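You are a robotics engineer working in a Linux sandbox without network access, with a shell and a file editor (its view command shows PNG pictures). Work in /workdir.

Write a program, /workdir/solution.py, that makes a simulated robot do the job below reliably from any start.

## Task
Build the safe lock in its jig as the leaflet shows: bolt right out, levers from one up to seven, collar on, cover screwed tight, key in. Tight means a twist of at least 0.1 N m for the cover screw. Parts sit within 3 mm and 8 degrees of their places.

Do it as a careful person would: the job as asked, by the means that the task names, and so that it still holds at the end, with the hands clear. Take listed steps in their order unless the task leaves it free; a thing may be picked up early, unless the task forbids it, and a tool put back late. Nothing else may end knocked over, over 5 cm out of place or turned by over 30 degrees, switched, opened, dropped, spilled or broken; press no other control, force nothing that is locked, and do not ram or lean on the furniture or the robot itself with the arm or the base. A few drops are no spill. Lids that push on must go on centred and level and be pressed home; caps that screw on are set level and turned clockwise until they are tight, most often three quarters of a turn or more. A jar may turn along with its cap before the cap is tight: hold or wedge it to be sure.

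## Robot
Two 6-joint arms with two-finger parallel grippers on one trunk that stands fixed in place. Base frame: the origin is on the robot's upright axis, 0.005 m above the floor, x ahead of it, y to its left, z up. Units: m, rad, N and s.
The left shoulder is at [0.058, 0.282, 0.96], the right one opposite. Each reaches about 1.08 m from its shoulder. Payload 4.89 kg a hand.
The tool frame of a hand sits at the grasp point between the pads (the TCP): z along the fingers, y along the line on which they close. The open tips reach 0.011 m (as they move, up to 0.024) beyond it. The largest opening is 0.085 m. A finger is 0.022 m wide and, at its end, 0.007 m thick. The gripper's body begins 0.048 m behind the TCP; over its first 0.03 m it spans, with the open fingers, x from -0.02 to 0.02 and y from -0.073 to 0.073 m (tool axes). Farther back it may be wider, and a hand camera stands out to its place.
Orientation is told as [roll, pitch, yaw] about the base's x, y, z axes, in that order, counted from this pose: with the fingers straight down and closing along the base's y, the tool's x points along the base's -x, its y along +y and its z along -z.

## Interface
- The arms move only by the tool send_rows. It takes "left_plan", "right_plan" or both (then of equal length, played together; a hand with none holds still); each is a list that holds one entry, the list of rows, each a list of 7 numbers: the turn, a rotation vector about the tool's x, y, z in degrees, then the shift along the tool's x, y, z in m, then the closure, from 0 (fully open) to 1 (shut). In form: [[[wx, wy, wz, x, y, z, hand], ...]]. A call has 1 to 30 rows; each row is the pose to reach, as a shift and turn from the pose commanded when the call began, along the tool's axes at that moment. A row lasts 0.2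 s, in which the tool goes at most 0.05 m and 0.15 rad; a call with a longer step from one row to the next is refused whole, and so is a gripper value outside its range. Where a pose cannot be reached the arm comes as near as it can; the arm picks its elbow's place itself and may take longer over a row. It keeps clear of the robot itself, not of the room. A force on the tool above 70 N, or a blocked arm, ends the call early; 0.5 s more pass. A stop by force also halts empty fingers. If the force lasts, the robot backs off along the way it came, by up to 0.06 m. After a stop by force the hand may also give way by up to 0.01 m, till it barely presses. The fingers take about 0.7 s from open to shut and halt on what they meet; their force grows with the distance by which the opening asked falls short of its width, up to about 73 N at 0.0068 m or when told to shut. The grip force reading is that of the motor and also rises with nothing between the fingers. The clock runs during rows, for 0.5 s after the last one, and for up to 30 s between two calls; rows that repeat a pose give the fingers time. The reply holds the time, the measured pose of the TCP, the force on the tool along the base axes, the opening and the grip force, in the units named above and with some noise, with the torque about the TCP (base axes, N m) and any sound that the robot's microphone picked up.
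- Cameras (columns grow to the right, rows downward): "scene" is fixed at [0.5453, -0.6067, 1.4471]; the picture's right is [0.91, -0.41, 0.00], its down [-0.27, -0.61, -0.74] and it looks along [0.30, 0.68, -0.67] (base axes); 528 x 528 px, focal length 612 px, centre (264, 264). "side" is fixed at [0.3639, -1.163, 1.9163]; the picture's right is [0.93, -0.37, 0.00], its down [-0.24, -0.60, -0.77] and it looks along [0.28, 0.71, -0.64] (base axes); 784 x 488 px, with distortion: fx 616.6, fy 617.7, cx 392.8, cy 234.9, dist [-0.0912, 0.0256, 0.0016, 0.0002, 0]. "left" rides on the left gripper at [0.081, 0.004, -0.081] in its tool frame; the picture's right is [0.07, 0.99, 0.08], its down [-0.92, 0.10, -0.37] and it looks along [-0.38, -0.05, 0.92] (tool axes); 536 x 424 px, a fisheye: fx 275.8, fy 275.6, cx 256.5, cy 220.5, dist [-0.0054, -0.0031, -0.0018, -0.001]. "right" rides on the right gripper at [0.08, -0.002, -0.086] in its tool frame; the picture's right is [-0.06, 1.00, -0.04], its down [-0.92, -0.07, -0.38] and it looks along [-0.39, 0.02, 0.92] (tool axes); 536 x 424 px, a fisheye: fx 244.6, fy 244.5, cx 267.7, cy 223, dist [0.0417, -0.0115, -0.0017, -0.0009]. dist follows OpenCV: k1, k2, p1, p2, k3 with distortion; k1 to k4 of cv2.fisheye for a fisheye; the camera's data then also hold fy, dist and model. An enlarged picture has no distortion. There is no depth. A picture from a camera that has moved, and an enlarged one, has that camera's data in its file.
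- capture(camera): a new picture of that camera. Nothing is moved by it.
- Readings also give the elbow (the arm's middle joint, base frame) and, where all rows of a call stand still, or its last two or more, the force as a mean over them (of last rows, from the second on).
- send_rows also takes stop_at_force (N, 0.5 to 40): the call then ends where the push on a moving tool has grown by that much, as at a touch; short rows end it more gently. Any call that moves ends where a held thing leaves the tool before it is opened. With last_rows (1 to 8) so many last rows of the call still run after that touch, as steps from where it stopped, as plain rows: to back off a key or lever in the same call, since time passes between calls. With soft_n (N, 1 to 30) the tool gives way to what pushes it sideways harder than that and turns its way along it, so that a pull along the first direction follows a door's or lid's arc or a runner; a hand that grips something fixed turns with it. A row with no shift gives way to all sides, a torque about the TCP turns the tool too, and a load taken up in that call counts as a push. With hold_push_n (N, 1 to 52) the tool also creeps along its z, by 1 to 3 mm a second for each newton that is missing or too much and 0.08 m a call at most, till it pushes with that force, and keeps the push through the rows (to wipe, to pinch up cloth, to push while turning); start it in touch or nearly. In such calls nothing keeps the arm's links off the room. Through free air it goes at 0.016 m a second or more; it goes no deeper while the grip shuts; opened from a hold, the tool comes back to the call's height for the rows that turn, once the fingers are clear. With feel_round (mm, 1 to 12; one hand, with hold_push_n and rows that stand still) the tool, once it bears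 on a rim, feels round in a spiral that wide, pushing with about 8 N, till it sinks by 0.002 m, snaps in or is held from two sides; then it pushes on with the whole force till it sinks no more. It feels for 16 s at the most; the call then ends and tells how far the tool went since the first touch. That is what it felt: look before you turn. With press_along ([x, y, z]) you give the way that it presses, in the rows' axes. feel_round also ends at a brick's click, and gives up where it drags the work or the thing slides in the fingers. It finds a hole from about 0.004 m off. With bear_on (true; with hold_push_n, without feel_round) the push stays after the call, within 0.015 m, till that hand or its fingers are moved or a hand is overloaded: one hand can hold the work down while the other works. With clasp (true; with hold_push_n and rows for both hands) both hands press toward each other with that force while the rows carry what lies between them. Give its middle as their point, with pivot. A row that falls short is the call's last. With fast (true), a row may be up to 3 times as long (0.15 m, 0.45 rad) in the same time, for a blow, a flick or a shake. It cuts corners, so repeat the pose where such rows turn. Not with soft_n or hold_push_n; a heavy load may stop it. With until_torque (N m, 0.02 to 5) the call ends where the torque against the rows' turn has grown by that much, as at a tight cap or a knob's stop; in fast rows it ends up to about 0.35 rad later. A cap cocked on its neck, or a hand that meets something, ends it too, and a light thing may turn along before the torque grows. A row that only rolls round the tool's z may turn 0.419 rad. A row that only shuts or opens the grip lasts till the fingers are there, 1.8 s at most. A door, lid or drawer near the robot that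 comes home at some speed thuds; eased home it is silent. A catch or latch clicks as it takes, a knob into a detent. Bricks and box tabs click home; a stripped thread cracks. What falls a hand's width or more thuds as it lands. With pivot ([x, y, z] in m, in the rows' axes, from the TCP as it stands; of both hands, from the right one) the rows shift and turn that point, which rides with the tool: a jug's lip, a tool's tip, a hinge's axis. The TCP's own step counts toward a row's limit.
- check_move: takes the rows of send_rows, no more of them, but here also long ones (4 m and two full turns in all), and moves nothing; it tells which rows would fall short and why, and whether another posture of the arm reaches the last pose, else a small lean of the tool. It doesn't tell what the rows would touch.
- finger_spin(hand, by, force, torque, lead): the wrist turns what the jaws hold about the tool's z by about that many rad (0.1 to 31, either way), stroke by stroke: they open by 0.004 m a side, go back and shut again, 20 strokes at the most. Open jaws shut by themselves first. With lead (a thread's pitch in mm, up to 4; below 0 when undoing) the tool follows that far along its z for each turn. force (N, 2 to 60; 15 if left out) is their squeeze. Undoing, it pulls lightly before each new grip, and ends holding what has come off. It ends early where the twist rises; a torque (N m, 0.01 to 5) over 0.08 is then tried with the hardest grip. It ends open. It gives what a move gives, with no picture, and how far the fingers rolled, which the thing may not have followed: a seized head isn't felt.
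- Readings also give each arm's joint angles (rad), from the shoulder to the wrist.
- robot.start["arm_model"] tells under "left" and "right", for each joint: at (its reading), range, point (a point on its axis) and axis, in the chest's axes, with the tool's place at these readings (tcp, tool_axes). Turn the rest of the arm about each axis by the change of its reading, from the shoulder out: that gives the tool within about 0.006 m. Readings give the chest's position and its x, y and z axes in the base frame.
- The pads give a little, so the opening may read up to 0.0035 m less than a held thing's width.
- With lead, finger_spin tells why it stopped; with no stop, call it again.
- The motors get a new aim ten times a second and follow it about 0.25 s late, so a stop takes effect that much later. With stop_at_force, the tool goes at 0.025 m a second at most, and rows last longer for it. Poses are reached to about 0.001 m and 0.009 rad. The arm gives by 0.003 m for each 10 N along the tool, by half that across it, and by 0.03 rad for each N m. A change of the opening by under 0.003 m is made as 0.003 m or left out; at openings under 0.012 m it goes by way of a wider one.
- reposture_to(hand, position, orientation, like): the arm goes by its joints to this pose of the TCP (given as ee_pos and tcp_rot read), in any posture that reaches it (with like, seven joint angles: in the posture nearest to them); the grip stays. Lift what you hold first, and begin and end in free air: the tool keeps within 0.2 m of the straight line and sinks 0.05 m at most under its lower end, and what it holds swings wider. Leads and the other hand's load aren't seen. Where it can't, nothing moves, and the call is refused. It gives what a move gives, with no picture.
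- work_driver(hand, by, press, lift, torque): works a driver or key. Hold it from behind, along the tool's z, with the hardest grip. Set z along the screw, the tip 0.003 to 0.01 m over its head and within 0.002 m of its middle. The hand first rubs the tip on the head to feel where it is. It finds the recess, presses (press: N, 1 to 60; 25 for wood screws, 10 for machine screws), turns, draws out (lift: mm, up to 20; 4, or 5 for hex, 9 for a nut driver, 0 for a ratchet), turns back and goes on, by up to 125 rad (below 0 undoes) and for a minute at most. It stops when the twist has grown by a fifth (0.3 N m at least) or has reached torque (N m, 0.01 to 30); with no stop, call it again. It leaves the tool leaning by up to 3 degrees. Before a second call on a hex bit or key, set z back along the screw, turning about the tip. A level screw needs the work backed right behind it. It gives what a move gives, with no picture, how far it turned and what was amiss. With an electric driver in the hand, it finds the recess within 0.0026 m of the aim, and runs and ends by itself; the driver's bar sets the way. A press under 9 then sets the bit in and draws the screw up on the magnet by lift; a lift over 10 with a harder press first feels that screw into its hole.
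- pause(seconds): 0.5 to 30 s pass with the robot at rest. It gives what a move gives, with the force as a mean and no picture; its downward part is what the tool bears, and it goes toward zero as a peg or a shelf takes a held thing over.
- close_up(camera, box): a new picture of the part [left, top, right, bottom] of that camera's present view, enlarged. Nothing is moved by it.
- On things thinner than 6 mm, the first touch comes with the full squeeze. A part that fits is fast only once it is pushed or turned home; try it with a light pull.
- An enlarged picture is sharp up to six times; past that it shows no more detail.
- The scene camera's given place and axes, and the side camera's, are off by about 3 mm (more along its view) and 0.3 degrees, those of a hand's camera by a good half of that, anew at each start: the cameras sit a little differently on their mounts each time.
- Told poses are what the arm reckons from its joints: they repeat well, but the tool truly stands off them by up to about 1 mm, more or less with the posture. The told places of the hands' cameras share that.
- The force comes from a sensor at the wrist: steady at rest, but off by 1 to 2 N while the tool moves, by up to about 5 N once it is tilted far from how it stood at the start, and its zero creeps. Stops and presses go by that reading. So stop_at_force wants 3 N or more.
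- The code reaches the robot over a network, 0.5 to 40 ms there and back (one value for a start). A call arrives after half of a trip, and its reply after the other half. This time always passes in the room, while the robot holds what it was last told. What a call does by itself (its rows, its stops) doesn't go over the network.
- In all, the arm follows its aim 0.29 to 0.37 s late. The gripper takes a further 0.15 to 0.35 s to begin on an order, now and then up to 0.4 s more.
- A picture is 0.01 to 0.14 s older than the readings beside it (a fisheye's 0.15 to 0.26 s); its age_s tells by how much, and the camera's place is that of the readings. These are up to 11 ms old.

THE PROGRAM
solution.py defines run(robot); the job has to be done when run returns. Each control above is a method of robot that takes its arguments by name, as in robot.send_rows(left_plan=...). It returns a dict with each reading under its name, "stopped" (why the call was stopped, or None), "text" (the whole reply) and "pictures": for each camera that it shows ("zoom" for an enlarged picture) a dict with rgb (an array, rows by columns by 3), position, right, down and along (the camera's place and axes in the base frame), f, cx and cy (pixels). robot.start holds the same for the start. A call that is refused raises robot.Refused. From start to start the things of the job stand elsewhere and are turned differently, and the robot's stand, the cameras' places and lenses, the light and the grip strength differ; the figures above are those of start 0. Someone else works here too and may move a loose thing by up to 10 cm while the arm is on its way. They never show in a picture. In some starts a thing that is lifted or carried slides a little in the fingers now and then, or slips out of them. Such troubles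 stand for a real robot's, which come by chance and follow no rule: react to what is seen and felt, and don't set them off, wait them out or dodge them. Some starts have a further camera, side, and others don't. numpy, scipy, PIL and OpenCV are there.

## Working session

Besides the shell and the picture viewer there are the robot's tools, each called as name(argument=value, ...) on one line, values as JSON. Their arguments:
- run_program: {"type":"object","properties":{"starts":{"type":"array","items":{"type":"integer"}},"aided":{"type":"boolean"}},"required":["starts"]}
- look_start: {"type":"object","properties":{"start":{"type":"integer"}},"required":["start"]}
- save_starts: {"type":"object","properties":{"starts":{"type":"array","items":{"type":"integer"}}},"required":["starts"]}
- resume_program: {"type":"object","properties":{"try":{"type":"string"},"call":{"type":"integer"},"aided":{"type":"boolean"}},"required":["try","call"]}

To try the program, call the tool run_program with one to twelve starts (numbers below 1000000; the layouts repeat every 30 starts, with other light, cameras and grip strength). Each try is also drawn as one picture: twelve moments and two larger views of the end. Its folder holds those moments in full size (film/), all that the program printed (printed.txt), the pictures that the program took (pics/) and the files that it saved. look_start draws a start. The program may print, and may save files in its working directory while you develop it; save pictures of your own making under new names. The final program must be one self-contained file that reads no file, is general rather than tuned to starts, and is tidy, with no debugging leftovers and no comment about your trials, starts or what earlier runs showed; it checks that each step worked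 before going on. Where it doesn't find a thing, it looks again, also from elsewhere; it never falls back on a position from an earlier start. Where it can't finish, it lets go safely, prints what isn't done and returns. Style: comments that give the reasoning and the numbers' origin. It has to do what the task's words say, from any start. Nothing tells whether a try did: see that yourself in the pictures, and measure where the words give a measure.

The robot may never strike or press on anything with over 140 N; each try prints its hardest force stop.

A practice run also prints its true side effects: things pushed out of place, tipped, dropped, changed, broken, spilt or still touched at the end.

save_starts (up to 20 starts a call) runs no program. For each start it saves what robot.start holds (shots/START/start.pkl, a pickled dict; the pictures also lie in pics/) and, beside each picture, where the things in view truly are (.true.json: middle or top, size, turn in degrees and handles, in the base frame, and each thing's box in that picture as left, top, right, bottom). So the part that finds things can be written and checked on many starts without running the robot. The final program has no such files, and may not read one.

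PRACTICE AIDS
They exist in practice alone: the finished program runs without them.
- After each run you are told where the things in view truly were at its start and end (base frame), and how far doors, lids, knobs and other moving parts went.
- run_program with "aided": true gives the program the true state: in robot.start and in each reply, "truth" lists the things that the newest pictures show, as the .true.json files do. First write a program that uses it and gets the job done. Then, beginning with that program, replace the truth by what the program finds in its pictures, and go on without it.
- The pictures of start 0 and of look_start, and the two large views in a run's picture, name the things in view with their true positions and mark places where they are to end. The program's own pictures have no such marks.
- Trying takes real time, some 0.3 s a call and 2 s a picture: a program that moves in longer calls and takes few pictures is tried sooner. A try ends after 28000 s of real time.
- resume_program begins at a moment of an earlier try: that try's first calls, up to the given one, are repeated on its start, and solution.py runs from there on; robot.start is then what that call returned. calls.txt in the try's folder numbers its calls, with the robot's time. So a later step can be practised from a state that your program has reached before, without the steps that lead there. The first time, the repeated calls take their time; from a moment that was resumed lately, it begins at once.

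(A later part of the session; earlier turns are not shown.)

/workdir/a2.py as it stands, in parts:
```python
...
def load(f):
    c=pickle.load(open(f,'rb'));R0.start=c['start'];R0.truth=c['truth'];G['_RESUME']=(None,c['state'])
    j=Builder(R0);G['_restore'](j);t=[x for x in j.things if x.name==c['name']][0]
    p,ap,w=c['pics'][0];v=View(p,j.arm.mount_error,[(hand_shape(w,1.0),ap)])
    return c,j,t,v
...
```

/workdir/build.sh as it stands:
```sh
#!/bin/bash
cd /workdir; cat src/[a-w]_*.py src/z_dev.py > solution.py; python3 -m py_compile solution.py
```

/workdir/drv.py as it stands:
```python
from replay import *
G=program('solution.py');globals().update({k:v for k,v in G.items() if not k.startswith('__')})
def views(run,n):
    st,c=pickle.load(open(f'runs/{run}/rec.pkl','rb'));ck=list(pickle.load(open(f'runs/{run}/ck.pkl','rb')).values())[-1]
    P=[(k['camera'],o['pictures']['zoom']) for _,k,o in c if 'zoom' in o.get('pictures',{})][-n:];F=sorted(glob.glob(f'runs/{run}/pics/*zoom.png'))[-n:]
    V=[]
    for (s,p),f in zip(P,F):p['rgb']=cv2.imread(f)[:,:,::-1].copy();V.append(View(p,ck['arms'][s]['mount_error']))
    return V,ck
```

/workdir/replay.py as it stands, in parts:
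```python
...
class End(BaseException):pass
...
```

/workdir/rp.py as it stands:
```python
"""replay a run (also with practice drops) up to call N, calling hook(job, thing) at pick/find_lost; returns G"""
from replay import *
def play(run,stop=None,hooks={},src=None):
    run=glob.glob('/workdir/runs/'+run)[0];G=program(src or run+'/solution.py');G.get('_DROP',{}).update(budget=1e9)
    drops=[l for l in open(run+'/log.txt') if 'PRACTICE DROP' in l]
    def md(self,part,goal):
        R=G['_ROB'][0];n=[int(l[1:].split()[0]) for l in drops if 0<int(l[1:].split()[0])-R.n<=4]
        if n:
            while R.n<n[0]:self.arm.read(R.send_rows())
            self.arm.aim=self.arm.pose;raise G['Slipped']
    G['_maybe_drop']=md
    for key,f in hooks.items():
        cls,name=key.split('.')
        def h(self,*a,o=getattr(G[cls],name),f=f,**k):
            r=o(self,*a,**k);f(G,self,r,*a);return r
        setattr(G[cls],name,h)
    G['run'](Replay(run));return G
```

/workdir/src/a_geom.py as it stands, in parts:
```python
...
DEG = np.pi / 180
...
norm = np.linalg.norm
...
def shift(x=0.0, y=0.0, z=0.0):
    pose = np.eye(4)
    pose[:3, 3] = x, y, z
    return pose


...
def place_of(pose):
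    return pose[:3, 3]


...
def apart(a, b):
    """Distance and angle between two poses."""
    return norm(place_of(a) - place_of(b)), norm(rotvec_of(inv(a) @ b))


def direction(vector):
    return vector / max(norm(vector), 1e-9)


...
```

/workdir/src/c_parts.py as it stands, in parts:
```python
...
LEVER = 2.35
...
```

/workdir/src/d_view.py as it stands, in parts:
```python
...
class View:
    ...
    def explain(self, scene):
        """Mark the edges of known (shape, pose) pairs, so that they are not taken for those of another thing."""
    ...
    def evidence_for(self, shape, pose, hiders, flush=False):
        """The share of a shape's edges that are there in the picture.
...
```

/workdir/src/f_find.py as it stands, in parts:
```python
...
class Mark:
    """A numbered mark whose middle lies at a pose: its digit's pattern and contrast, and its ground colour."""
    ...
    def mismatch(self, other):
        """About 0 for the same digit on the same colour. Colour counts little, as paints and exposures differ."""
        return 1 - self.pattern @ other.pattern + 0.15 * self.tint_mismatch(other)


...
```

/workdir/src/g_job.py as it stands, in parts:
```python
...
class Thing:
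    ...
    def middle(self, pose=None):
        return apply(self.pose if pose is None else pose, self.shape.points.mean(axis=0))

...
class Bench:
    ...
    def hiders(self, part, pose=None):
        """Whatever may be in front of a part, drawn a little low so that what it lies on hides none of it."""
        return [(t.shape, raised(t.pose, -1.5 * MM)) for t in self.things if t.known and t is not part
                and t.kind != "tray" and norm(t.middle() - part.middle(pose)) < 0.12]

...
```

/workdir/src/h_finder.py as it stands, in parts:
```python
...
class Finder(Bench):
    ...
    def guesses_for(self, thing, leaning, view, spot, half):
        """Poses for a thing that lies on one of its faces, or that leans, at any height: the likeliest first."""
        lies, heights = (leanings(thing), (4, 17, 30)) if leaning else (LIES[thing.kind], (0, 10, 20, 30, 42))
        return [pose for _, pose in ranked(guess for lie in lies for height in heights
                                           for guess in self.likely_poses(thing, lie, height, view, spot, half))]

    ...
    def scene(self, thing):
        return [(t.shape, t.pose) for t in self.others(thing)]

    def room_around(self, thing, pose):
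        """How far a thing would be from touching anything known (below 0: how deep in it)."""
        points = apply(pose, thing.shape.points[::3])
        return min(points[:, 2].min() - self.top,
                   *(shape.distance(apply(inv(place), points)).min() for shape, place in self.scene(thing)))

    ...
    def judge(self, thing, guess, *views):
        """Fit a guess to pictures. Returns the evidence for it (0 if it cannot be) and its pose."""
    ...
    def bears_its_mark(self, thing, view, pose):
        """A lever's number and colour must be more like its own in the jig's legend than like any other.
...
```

View /workdir/v/f.png

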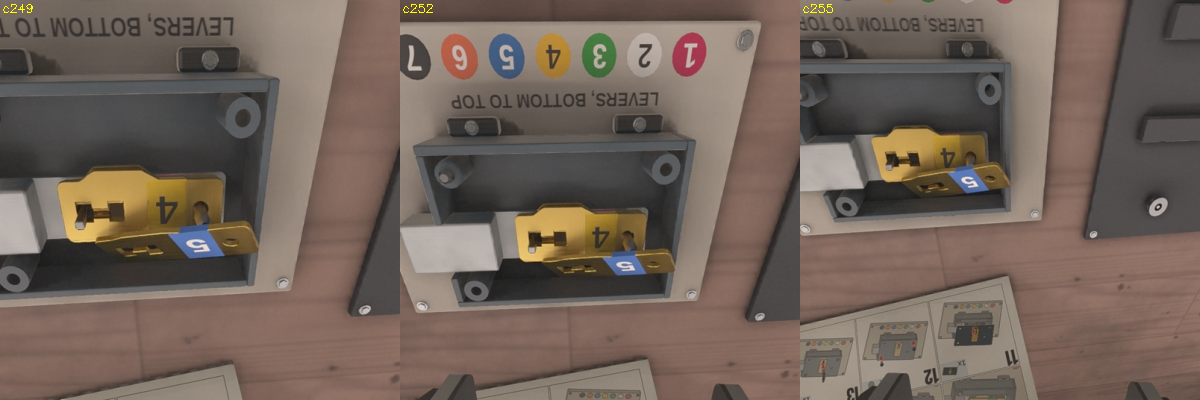

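```bash
cd /workdir && cat > a1.py <<'E'
"""collect astray cases from recorded runs: python3 a1.py RUN [max]"""
from rp import *
import copy
run=glob.glob('/workdir/runs/'+sys.argv[1])[0];lo,hi=map(int,sys.argv[2:4])
import rp
oprog=rp.program
def prog(src):
    G=oprog(src);o=G['Finder'].spot_astray
    def sa(self,thing,view,spot,half):
        R=G['_ROB'][0]
        if R.n>hi:raise End('enough')
        if R.n>=lo:
            c=dict(state=copy.deepcopy(G['_state'](self)),name=thing.name,spot=spot,half=half,pics=[(view.lens,self.arm.pose,self.arm.width)],truth=R.truth,start=R.start,changed=[x.changed for x in self.overviews])
            pickle.dump(c,open('cases/%s_%d.pkl'%(sys.argv[1],R.n),'wb'));print(R.n,thing.name)
        o(self,thing,view,spot,half)
    G['Finder'].spot_astray=sa;return G
rp.program=prog;play(sys.argv[1])
E
rm cases/0[12]*.pkl; python3 a1.py 033_start33 214 217; sed -i "s/^    p,ap,w=c\['pics'\]\[0\]/    for o,m in zip(j.overviews,c['changed']):o.changed=m\n&/" a2.py; ./build.sh; python3 - <<'E'
from a2 import *
F=pickle.load(open('runs/033_start33/fits.pkl','rb'));true=F[71][3];print(F[71][:2],G['pstr'](true),true[:3,:3].round(2))
for f in sorted(glob.glob('cases/033_start33*')):
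    c,j,t,v=load(f);v.explain(j.scene(t));print(f,c['half'],(c['spot']-t.middle(true))*1e3)
    e,p=j.judge(t,true,v);print('judge true',e,apart(p,true),j.room_around(t,p),j.bears_its_mark(t,v,p),v.evidence_for(t.shape,p,j.hiders(t,p)))
    m=Mark(v,p@shift(14.6*j.unit,0,LEVER*j.unit),12*j.unit);print([round(m.mismatch(x),2) for x in j.legend[j.arm]],p[:3,2]@direction(place_of(v.pose)-place_of(p)))
    gs=j.guesses_for(t,True,v,c['spot'],c['half']);d=[(k,round(norm(t.middle(g)-t.middle(true))*1e3),round(apart(g,true)[1]/DEG)) for k,g in enumerate(gs) if apart(g,true)[1]<.4 and norm(t.middle(g)-t.middle(true))<.02];print(len(gs),d)
    print([round(j.judge(t,gs[k],v)[0],2) for k,_,_ in d])
E
grep -E "fit#" runs/033_start1/log.txt | sed -n '/^\[19[4-9]/,/^\[29/p' | cut -c1-100 | head -20;grep -E "fit#" runs/033_start44/log.txt | sed -n '/^\[20[3-9]/,/^\[31/p' | cut -c1-100 | head -24
```

```text
214 lever 5
217 lever 5
End('enough')
(233, '_t') (874.5 64.3 788.9 y-74.4 t42.9) [[ 0.2  0.7  0.7]
 [-0.9  0.4 -0.1]
 [-0.4 -0.6  0.7]]
cases/033_start33_214.pkl 0.10121671829314743 [ 21.9  23.6 -38.8]
judge true 0.8033621 (0.0005653808937918155, 0.007261592403488767) 0.0008539722832433122 True 0.8033621
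[0.64, 0.56, 0.36, 0.68, 0.04, 0.33, 0.67] 0.42698057711132525
1404 [(703, 5, 10), (836, 19, 10), (908, 5, 15), (934, 17, 10), (965, 20, 15), (972, 11, 10), (1161, 14, 19), (1346, 4, 21)]
[0.0, 0.0, 0.0, 0.0, 0.0, 0.0, 0.0, 0.0]
cases/033_start33_217.pkl 0.11499999999999999 [-5.5 16.2 26. ]
judge true 0.7194836 (0.001000084464227854, 0.009640847934764376) 0.0004955331861761676 True 0.7194836
[0.61, 0.53, 0.35, 0.64, 0.07, 0.32, 0.65] 0.35040296615948635
1404 []
[]
[197 385s]   fit#62 look_closely sup 0.52 (862.7 -23.0 750.2 y-96.1 t1.0) moved 1.5mm 0.8deg
[202 392s]   fit#63 look_at_load sup 0.63 (863.1 -22.8 775.8 y-97.0 t1.2) moved 1.2mm 1.8deg
[202 392s]   fit#64 slid sup 0.65 (862.9 -22.5 771.1 y-96.6 t2.4) moved 2.0mm 1.8deg
[208 408s]   fit#65 look_closely sup 0.74 (659.7 -0.9 734.7 y-100.1 t0.5) moved 0.4mm 0.6deg
[228 446s]   fit#66 _t sup 0.92 (834.3 -24.8 750.0 y-96.3 t0.5) moved 0.0mm 0.0deg
[254 509s]   fit#67 _t sup 0.82 (854.0 -36.7 750.4 y-96.3 t0.6) moved 0.0mm 0.0deg
[257 521s]   fit#68 look_closely sup 0.77 (853.9 -36.6 750.5 y-96.3 t0.4) moved 0.2mm 0.4deg
[264 531s]   fit#69 look_at_load sup 0.83 (853.8 -37.0 774.1 y-96.3 t0.3) moved 0.3mm 0.3deg
[264 531s]   fit#70 slid sup 0.86 (853.8 -37.3 774.3 y-96.3 t0.2) moved 2.4mm 0.6deg
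[271 552s]   fit#71 look_closely sup 0.72 (659.7 -0.9 734.7 y-100.1 t0.5) moved 0.1mm 0.1deg
[276 559s]   fit#72 look_at_load sup 0.74 (659.5 -1.4 759.3 y-99.9 t0.2) moved 0.3mm 0.3deg
[276 559s]   fit#73 slid sup 0.72 (659.7 -1.6 755.5 y-100.0 t2.5) moved 2.0mm 2.6deg
[278 563s]   fit#74 look_at_load sup 0.77 (861.8 -21.7 785.9 y-95.1 t0.3) moved 0.4mm 0.2deg
[278 563s]   fit#75 slid sup 0.77 (862.0 -21.5 783.6 y-95.1 t1.8) moved 0.3mm 1.8deg
[279 563s]   fit#76 look_at_case sup 0.95 (851.6 -54.4 775.3 y-95.1 t0.1) moved 0.0mm 0.1deg
[288 580s]   fit#77 check_seat sup 0.49 (862.8 -21.0 750.1 y-95.5 t0.6) moved 1.2mm 0.7deg
[308 620s]   fit#78 _t sup 0.56 (863.2 -19.6 768.2 y-95.6 t178.3) moved 0.0mm 0.0deg
[311 637s]   fit#79 look_closely sup 0.67 (864.2 -19.8 768.2 y-96.6 t178.3) moved 1.0mm 1.0deg
[317 646s]   fit#80 look_at_load sup 0.50 (864.0 -20.2 794.4 y-94.9 t177.8) moved 0.5mm 1.7deg
[317 646s]   fit#81 slid sup 0.58 (863.9 -18.8 789.8 y-94.7 t176.0) moved 3.0mm 4.1deg
[206 379s]   fit#73 look_closely sup 0.92 (830.4 -9.7 753.3 y-96.3 t1.0) moved 0.1mm 0.2deg
[211 386s]   fit#74 look_at_load sup 0.92 (830.4 -9.6 778.2 y-96.8 t2.0) moved 0.1mm 0.9deg
[211 386s]   fit#75 slid sup 0.91 (830.7 -9.7 778.1 y-96.8 t3.3) moved 1.9mm 2.1deg
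[217 400s]   fit#76 look_closely sup 0.92 (632.4 55.0 738.7 y-99.7 t0.5) moved 0.3mm 0.8deg
[237 437s]   fit#77 _t sup 0.89 (814.4 0.5 753.1 y-110.0 t0.5) moved 0.0mm 0.0deg
[264 502s]   fit#78 _t sup 0.90 (826.4 -26.6 753.4 y-109.5 t0.3) moved 0.0mm 0.0deg
[267 514s]   fit#79 look_closely sup 0.77 (826.3 -26.3 753.5 y-109.4 t0.4) moved 0.3mm 0.1deg
[275 528s]   fit#80 look_closely sup 0.80 (824.7 -26.3 753.6 y-111.4 t0.2) moved 1.6mm 2.0deg
[281 536s]   fit#81 look_at_load sup 0.85 (825.1 -26.4 779.1 y-112.2 t0.7) moved 0.5mm 0.9deg
[281 536s]   fit#82 slid sup 0.85 (825.1 -26.4 779.2 y-112.2 t0.8) moved 2.4mm 1.0deg
[288 557s]   fit#83 look_closely sup 0.91 (632.5 54.9 738.5 y-99.8 t0.7) moved 0.2mm 0.2deg
[293 564s]   fit#84 look_at_load sup 0.93 (633.0 54.7 763.7 y-100.0 t0.9) moved 0.7mm 0.5deg
[293 564s]   fit#85 slid sup 0.95 (633.7 54.6 763.7 y-100.6 t2.8) moved 2.4mm 2.4deg
[295 568s]   fit#86 look_at_load sup 0.96 (830.4 -9.7 787.9 y-96.6 t0.6) moved 0.3mm 0.6deg
[295 568s]   fit#87 slid sup 0.90 (830.8 -9.7 788.3 y-96.9 t2.0) moved 2.5mm 2.0deg
[296 568s]   fit#88 look_at_case sup 0.96 (819.4 -42.3 778.4 y-96.4 t0.2) moved 0.4mm 0.2deg
[301 580s]   fit#89 check_seat sup 0.93 (830.3 -9.8 753.1 y-96.3 t2.2) moved 0.9mm 2.3deg
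[302 580s]   fit#90 check_seat sup 0.82 (830.3 -9.3 767.8 y-95.6 t1.0) moved 0.4mm 1.2deg
[322 616s]   fit#91 _t sup 0.94 (649.9 201.8 738.6 y-100.8 t1.6) moved 0.0mm 0.0deg
[325 632s]   fit#92 look_closely sup 0.87 (649.6 201.8 739.1 y-100.9 t0.4) moved 0.6mm 1.3deg
[351 682s]   fit#93 _t sup 0.91 (648.2 201.6 738.1 y-100.7 t2.7) moved 0.0mm 0.0deg
[354 700s]   fit#94 look_closely sup 0.83 (647.9 201.5 738.7 y-100.5 t0.5) moved 0.7mm 2.2deg
[361 710s]   fit#95 look_at_load sup 0.86 (649.1 201.1 762.5 y-102.9 t0.6) moved 0.6mm 2.3deg
[361 710s]   fit#96 slid sup 0.90 (649.1 200.9 762.7 y-103.1 t0.2) moved 2.4mm 2.5deg
```

```bash
cd /workdir && ls && wc -l src/*.py && cat build.sh stress.sh
```

```text
D0.pkl
D1.pkl
__pycache__
a1.py
a2.py
a3.py
build.sh
c0.py
calls.py
cases
cc.py
d1.py
d2.py
d3.py
d4.py
dev.py
drv.py
e1.py
ed.py
ev.py
fits.py
k1.py
k2.py
k3.py
l1.py
m1.py
m2.py
m3.py
m4.py
m5.py
m6.py
m7.py
meas.py
mont.py
o1.py
o2.py
old
p0.pkl
p1.pkl
pg.py
pics
replay.py
resume.py
rp.py
runs
s1.py
seats.py
shots
sl.sh
solution.py
src
st.py
start0
stress.sh
sv.py
t1.py
t2.py
t3.py
truth.py
v
    91 src/a_geom.py
   126 src/b_model.py
   160 src/c_parts.py
   173 src/d_view.py
   191 src/e_arm.py
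   147 src/f_find.py
   330 src/g_job.py
   229 src/h_finder.py
   492 src/i_fitter.py
    70 src/k_screws.py
    41 src/m_run.py
    34 src/x1.py
    22 src/x2.py
     8 src/x3.py
    46 src/x_base.py
    43 src/x_drop.py
    28 src/x_drv.py
    28 src/x_drv2.py
    33 src/x_drv3.py
    27 src/x_flat.py
    91 src/z_dev.py
  2410 total
#!/bin/bash
cd /workdir; cat src/[a-w]_*.py src/z_dev.py > solution.py; python3 -m py_compile solution.py
#!/bin/bash
# ./stress.sh "p=.5,stop_after='collar'"
cd /workdir; (cat src/[a-w]_*.py src/x_drop.py; echo "_DROP.update($1)"; cat src/z_dev.py) > solution.py; python3 -m py_compile solution.py
```

```bash
cd /workdir && cat src/a_geom.py src/b_model.py src/c_parts.py
```

```text
import contextlib
import copy
import functools
import itertools
import operator

import cv2
import numpy as np
from scipy.optimize import least_squares, linear_sum_assignment
from scipy.spatial.transform import Rotation

MM = 0.001
DEG = np.pi / 180
inv = np.linalg.inv
norm = np.linalg.norm
first_of = operator.itemgetter(0)


class Trouble(Exception):
    """A step cannot be finished."""


class Slipped(Exception):
    """A part has left the fingers."""


# ---------------------------------------------------------------- poses (4 x 4 matrices)

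def shift(x=0.0, y=0.0, z=0.0):
    pose = np.eye(4)
    pose[:3, 3] = x, y, z
    return pose


def turn(x=0.0, y=0.0, z=0.0):
    """The turn by a rotation vector."""
    pose = np.eye(4)
    pose[:3, :3] = cv2.Rodrigues(np.array([x, y, z], float))[0]
    return pose


def nudge(six):
    """The pose made of a shift (first three numbers) and a rotation vector."""
    return shift(*six[:3]) @ turn(*six[3:6])


def apply(pose, points):
    return np.asarray(points, float) @ pose[:3, :3].T + pose[:3, 3]


def place_of(pose):
    return pose[:3, 3]


def rotvec_of(pose):
    return Rotation.from_matrix(pose[:3, :3]).as_rotvec()


def yaw_of(pose):
    return np.arctan2(pose[1, 0], pose[0, 0])


def tilt_of(pose):
    return np.arccos(np.clip(pose[2, 2], -1, 1))


def raised(pose, height):
    return shift(z=height) @ pose


def apart(a, b):
    """Distance and angle between two poses."""
    return norm(place_of(a) - place_of(b)), norm(rotvec_of(inv(a) @ b))


def direction(vector):
    return vector / max(norm(vector), 1e-9)


def axes_of(y, z):
    """The turn whose y axis is y, and whose z axis is as near to z as it can be."""
    pose = np.eye(4)
    x = direction(np.cross(y, z))
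    pose[:3, :3] = np.column_stack([x, direction(y), np.cross(x, direction(y))])
    return pose


def wrap(angle):
    return (angle + np.pi) % (2 * np.pi) - np.pi


# ---------------------------------------------------------------- shapes

def circle(x, y, diameter):
    angles = np.linspace(0, 2 * np.pi, 32, endpoint=False)
    return np.c_[x + diameter / 2 * np.cos(angles), y + diameter / 2 * np.sin(angles)]


def oblong(x0, x1, y0, y1, radius=0.0):
    """A rectangle, anticlockwise, with corners rounded by radius."""
    if not radius:
        return np.array([(x1, y1), (x0, y1), (x0, y0), (x1, y0)], float)
    centres = oblong(x0 + radius, x1 - radius, y0 + radius, y1 - radius)
    return np.array([centre + radius * np.array([np.cos(a), np.sin(a)])
                     for k, centre in enumerate(centres)
                     for a in (k + np.linspace(0, 1, 5)) * np.pi / 2])


class Shape:
    """A thing as convex prisms, and points on the edges that a camera can see of it.

    It is described in mm, and kept in m and multiplied by this start's scale.
    """

    def __init__(self, scale=1.0, spacing=1.5, exactness=0.12):
        self.unit = scale * MM
        self.spacing = spacing
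        self.exactness = exactness * MM
        self.solids = []
        self.points = np.zeros((0, 3))
        self.tangents = np.zeros((0, 3))
        # The two faces beside each point of a round wall: it is an edge only where it is the
        # outline, i.e. where one face is seen and the other not. Zero for a sharp edge.
        self.faces = np.zeros((0, 2, 3))
        # The side from which each point counts, and that of the lines drawn next. Zero for any side.
        self.sides = np.zeros((0, 3))
        self.side = (0, 0, 0)

    def line(self, corners, faces=None, frame=np.eye(3)):
        corners = np.asarray(corners, float) @ frame.T
        steps = np.diff(corners, axis=0)
        lengths = norm(steps, axis=1)
        ends = np.cumsum(lengths)
        count = max(2, int(round(ends[-1] / self.spacing)))
        along = (np.arange(count) + 0.5) * ends[-1] / count
        piece = np.searchsorted(ends, along)
        tangents = steps[piece] / lengths[piece, None]
        points = corners[piece + 1] - tangents * (ends[piece] - along)[:, None]
        faces = np.zeros((2, 3)) if faces is None else faces @ frame.T
        self.points = np.r_[self.points, points * self.unit]
        self.tangents = np.r_[self.tangents, tangents]
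        self.faces = np.r_[self.faces, np.tile(faces, (count, 1, 1))]
        self.sides = np.r_[self.sides, np.tile(self.side, (count, 1))]
        return self

    def loop(self, outline, z, frame=np.eye(3)):
        closed = np.r_[outline, outline[:1]]
        return self.line(np.c_[closed, np.full(len(closed), z)], frame=frame)

    def prism(self, outline, z0, z1, edges="top side foot", frame=np.eye(3)):
        outline = np.asarray(outline, float)
        steps = np.roll(outline, -1, axis=0) - outline
        normals = np.c_[steps[:, 1], -steps[:, 0], np.zeros(len(steps))]
        normals /= norm(normals, axis=1)[:, None]
        offsets = np.r_[np.sum(normals[:, :2] * outline, axis=1), z1, -z0]
        self.solids.append((np.r_[normals, [(0, 0, 1), (0, 0, -1)]] @ frame.T, offsets * self.unit))
        if "top" in edges:
            self.loop(outline, z1, frame)
        if "foot" in edges:
            self.loop(outline, z0, frame)
        if "side" in edges:
            for k, (x, y) in enumerate(outline):
                faces = normals[[k - 1, k]]
                self.line([(x, y, z0), (x, y, z1)], faces if faces[0] @ faces[1] > 0.8 else None, frame)
        return self

    def cone(self, z0, outline0, z1, outline1):
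        """A smooth piece that joins two round outlines of like shape."""
        starts, ends = (np.c_[outline, np.full(len(outline), z)] for outline, z in ((outline0, z0), (outline1, z1)))
        normals = np.cross(np.roll(starts, -1, axis=0) - starts, ends - starts)
        normals /= norm(normals, axis=1)[:, None]
        offsets = np.r_[np.sum(normals * starts, axis=1), z1, -z0]
        self.solids.append((np.r_[normals, [(0, 0, 1), (0, 0, -1)]], offsets * self.unit))
        for k, corners in enumerate(zip(starts, ends)):
            self.line(corners, normals[[k - 1, k]])
        return self

    def loaded_with(self, pile):
        """This shape with a loose pile of (shape, pose) pairs on it. Of these, only the top one shows clear edges."""
        whole = copy.copy(self)
        for shape, pose in pile:
            whole.solids = whole.solids + [(normals @ pose[:3, :3].T, offsets - normals @ place_of(inv(pose)))
                                           for normals, offsets in shape.solids]
            whole.points, whole.tangents = np.r_[self.points, apply(pose, shape.points)], np.r_[self.tangents, shape.tangents]
            whole.faces, whole.sides = np.r_[self.faces, shape.faces], np.r_[self.sides, shape.sides]
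            whole.exactness = 0.35 * MM
        return whole

    @property
    def radius(self):
        return norm(self.points - self.points.mean(axis=0), axis=1).max()

    def hides(self, points, eye, margin):
        """Which points have the shape, grown by margin, between them and the eye."""
        hidden = np.zeros(len(points), bool)
        for normals, offsets in self.solids:
            rate = (eye - points) @ normals.T
            rate[np.abs(rate) < 1e-12] = 1e-12
            crossing = (offsets + margin - points @ normals.T) / rate
            enters = np.where(rate < 0, crossing, 0).max(axis=1, initial=0)
            leaves = np.where(rate > 0, crossing, 1).min(axis=1, initial=1)
            hidden |= enters < leaves
        return hidden

    def distance(self, points):
        """About how far each point is outside the shape (below 0: inside)."""
        return np.min([(points @ normals.T - offsets).max(axis=1) for normals, offsets in self.solids], axis=0)

    def edges_from(self, eye):
        """The edge points, and their tangents, that the shape shows to an eye."""
        facing = np.einsum("nij,nj->ni", self.faces, eye - self.points)
        shown = np.sum(self.sides * (eye - self.points), axis=1) >= 0
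        chosen = np.flatnonzero(shown & (facing[:, 0] * facing[:, 1] <= 0))
        chosen = chosen[~self.hides(self.points[chosen], eye, -0.05 * MM)]
        return self.points[chosen], self.tangents[chosen]


# ---------------------------------------------------------------- the kit
# Sizes are in mm, measured in close-ups, for a case 120 mm long. The whole kit is some percent
# larger or smaller at each start, which the survey of the jig measures. The case's frame lies
# midway between its screw bosses at the height of the rim; the bolt shoots along its +x.

BENCH_Z = -40.9
PLATE_Z = -28.9
FLOOR_Z = -25.1
POST = (-34.6, 7.25)
POST_TOP = 5.9
DOWEL = (48.15, -29.35)
SCREW_HOLES = ((-48.15, -29.35), (48.15, 29.35))
KEYHOLE = (0.0, -19.8)
DOTS = [(20.22 * k, -70.75) for k in range(-3, 4)]  # the jig's legend: marks 1 to 7
TAIL = 2.4  # thickness of the bolt's tail
LEVER = 2.35
LEVER_SIDE = 12.38
COLLAR = 4.2
COVER = 2.7
ESCUTCHEON = 14.1
SCREW = 17.4
HEAD = 4.1
TRAY = 8.1
RAIL = 17.8
BLOCK = 25.0
SOCKETS = ((-47.8, 2.6), (-4.8, 0.0), (38.9, 0.0))  # in the block, for the key and the screws
# The screwdriver's cross-sections: distance from the tip, height and width.
DRIVER = ((0, 1.2, 1.2), (3.4, 5.9, 5.9), (15.8, 5.9, 5.9), (42, 23, 23), (44.7, 27.4, 27.6),
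          (53.3, 24.4, 25.7), (62.5, 30.2, 33.1), (84.4, 31.7, 34.7), (91.2, 19.5, 21.3))

ABOVE, BELOW, ANY_SIDE = (0, 0, 1), (0, 0, -1), (0, 0, 0)
ACROSS_X = np.array([[0, 0, 1], [1, 0, 0], [0, 1, 0]], float)  # an outline in (y, z), drawn out along x
ACROSS_Y = np.array([[0, 1, 0], [0, 0, 1], [1, 0, 0]], float)  # an outline in (z, x), drawn out along y


def jig_shape(scale):
    shape = Shape(scale, 1.8).prism(oblong(-91.5, 101, -82.2, 62, 2), BENCH_Z, PLATE_Z - 1, "top")
    for x, y in DOTS:
        shape.loop(circle(x, y, 15.2), PLATE_Z)
    shape.prism(oblong(-60, 60, -40.9, 39.85), PLATE_Z, FLOOR_Z, "")
    for wall in ((-60, 60, -40.9, -37.5), (-60, 60, 36.6, 39.85), (-60, -56.65, -37.5, 36.6),
                 (56.65, 60, -37.5, -6.95), (56.65, 60, 21.65, 36.6)):
        shape.prism(oblong(*wall), PLATE_Z, -0.6, "top")  # the rim's bevel puts its edges lower
    for x, y in SCREW_HOLES:
        shape.prism(circle(x, y, 12.65), FLOOR_Z, 0, "top").loop(circle(x, y, 5.45), 0)
    shape.prism(circle(*DOWEL, 11.5), FLOOR_Z, 0, "")
    for x, y in (POST, DOWEL):
        shape.prism(circle(x, y, 5.3), FLOOR_Z, 3.5, "").loop(circle(x, y, 3.15), POST_TOP - 0.1)
    return shape


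def tray_shape():
    """Its frame lies under the collar's peg. Seven rails carry the levers."""
    shape = Shape(spacing=2.0).prism(oblong(-135, 55, -203, 35), 0, TRAY, "")
    for x, y in list(itertools.product((0, -99.5), -55.7 * np.arange(4)))[1:]:
        shape.prism(oblong(x - 26, x + 26, y - 7.5, y + 7.5), TRAY, RAIL, "top")
    return shape.prism(circle(0, 0, 9), TRAY, RAIL, "top")


def block_shape(scale):
    return Shape(scale, 2.5).prism(oblong(-71.8, 71.8, -26, 26), 0, BLOCK)


def bolt_shape(scale):
    """Its frame lies at the far end of its slot, where the post stands when the bolt is right out."""
    shape = Shape(scale).prism(oblong(-13.6, 112, -13.5, 13.5, 2), 0, TAIL, "")
    shape.prism(oblong(69.9, 114.2, -13.35, 13.35), 0, 18.7)
    shape.prism(oblong(48.3, 51.7, -1.7, 1.7), TAIL, 23.6, "top side")
    for z, shape.side in ((TAIL, ANY_SIDE), (0, BELOW)):
        shape.spacing = 1.5
        shape.line([(70, 13.5, z), (-13.6, 13.5, z), (-13.6, -13.5, z), (70, -13.5, z)])
        shape.spacing = 0.8
        shape.loop(oblong(-3.4, 16.8, -3.4, 3.4, 3.39), z)
    return shape


def lever_shape(scale, belly=None):
    """Its frame lies in its pivot hole. The belly, which the key lifts, differs from lever to lever."""
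    outline = oblong(-9.75, 59.5, -LEVER_SIDE, LEVER_SIDE, 2.8)
    shape = Shape(scale, 1.2).prism(outline, 0, LEVER, "")
    rim = np.r_[[(50, -LEVER_SIDE)], np.roll(outline, 5, axis=0), [(17, -LEVER_SIDE)]]
    if belly is not None:
        low = -LEVER_SIDE - belly
        bulge = np.array([(17.5, -LEVER_SIDE), (25, low), (43.5, low), (49, -LEVER_SIDE)])
        shape.prism(bulge, 0, LEVER, "")
        rim = np.r_[rim, bulge]
    for z, shape.side in ((LEVER, ABOVE), (0, BELOW)):
        shape.line(np.c_[rim, np.full(len(rim), z)]).loop(circle(0, 0, 6.85), z)
        for x in (6.2, 23.05):  # the borders of the coloured mark
            shape.line([(x, -LEVER_SIDE, z), (x, LEVER_SIDE, z)])
        for mouth, end in ((39.6, 33.15), (46.65, 53.1)):  # the gate's two pockets
            shape.line([(mouth, 4.45, z), (end, 4.45, z), (end, -4.45, z), (mouth, -4.45, z)])
    return shape


def collar_shape(scale):
    return Shape(scale, 0.5).prism(circle(0, 0, 15.4), 0, COLLAR).loop(circle(0, 0, 6.57), COLLAR)


def cover_shape(scale):
    outline = oblong(-60, 60, -40.8, 39.85, 2.5)
    shape = Shape(scale, 1.8).prism(outline, 0, COVER - 0.3, "")
    shape.prism(oblong(-10.35, 10.35, -38.8, 16.9, 4), COVER, ESCUTCHEON - 0.6, "top foot")
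    shape.spacing = 1.0
    shape.loop(np.r_[np.roll(circle(*KEYHOLE, 8), 4, axis=0)[:25], [(-2.8, -33.8), (2.8, -33.8)]], ESCUTCHEON - 0.3)
    for z, shape.side in ((COVER - 0.25, ABOVE), (0, BELOW)):
        shape.spacing = 1.8
        shape.loop(outline, z)
        shape.spacing = 1.0
        for x, y in (POST, DOWEL, *SCREW_HOLES):
            shape.loop(circle(x, y, 7.3), z)
    return shape


def screw_shape(scale):
    """Its frame lies at its tip."""
    shape = Shape(scale, 0.4).prism(circle(0, 0, 5.1), 0.6, SCREW - HEAD, "side foot")
    shape.prism(circle(0, 0, 10.3), SCREW - HEAD, SCREW - 1.25)
    return shape.prism(circle(0, 0, 8.37), SCREW - 1.25, SCREW, "top")


def key_shape(scale):
    """Its frame lies at its tip; the bit points along -y."""
    shape = Shape(scale, 0.8, 0.2).prism(circle(0, 0, 6.75), 0.8, 62.5)
    shape.prism(oblong(-1.5, 1.5, -11, -3), 1.4, 20.5)
    shape.prism(circle(0, 73, 28.9), -1.9, 1.9, "top foot", ACROSS_X)
    for face in (-1.9, 1.9):
        shape.loop(circle(0, 76.2, 10.4), face, ACROSS_X)
    return shape


def driver_shape(scale):
    """The stubby screwdriver. Its frame lies at its tip; its handle is oval, and lies with x up or down."""
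    tip, flutes, black, *handle = [(z, circle(0, 0, 1) * size) for z, *size in DRIVER]
    shape = Shape(scale, 0.8, 0.25).cone(*tip, *flutes).cone(*flutes, *black).loop(black[1], black[0])
    shape.prism(black[1], black[0], handle[0][0], "")  # the bright shank mirrors the room: its outline misleads
    shape.spacing = 1.5
    for front, rear in zip(handle, handle[1:]):
        shape.cone(*front, *rear)
    for z, outline in (handle[1], handle[2], handle[4]):  # its guard, and the borders of its dark band
        shape.loop(outline, z)
    return shape


@functools.lru_cache(maxsize=256)
def hand_shape(opening, margin=0.0):
    """The gripper in its tool frame, grown by margin (mm)."""
    inner, tip = opening / MM / 2, tip_depth(opening) / MM + margin
    shape = Shape()
    for side in (-1, 1):
        shape.spacing = 3.0
        pad = sorted((side * (inner - 0.3 * margin), side * (inner + 7 + margin)))
        shape.prism(oblong(tip - 39, tip, -11 - margin, 11 + margin, 4), *pad, "top foot", ACROSS_Y)
        backing = sorted((side * (inner + 7), side * (inner + 13.5 + margin)))
        shape.prism(oblong(-7.5 - margin, 7.5 + margin, *backing), tip - 40, tip - 5.5, "top side")
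        shape.spacing = 15.0
        links = np.array([(inner + 1, tip - 35), (6, -75), (70, -75), (inner + 30, tip - 43), (inner + 15, tip - 35)])
        shape.prism((links * (side, 1))[::side], -16 - 2 * margin, 16 + 2 * margin, "top foot", ACROSS_X)
    shape.prism(oblong(-20, 20, -30, 30), -80, -48, "").prism(oblong(-58, 40, -43, 43), -200, -76, "top foot")
    return shape.prism(oblong(60, 100, -22, 22), -120, -100, "top")  # the camera, behind its lens
```

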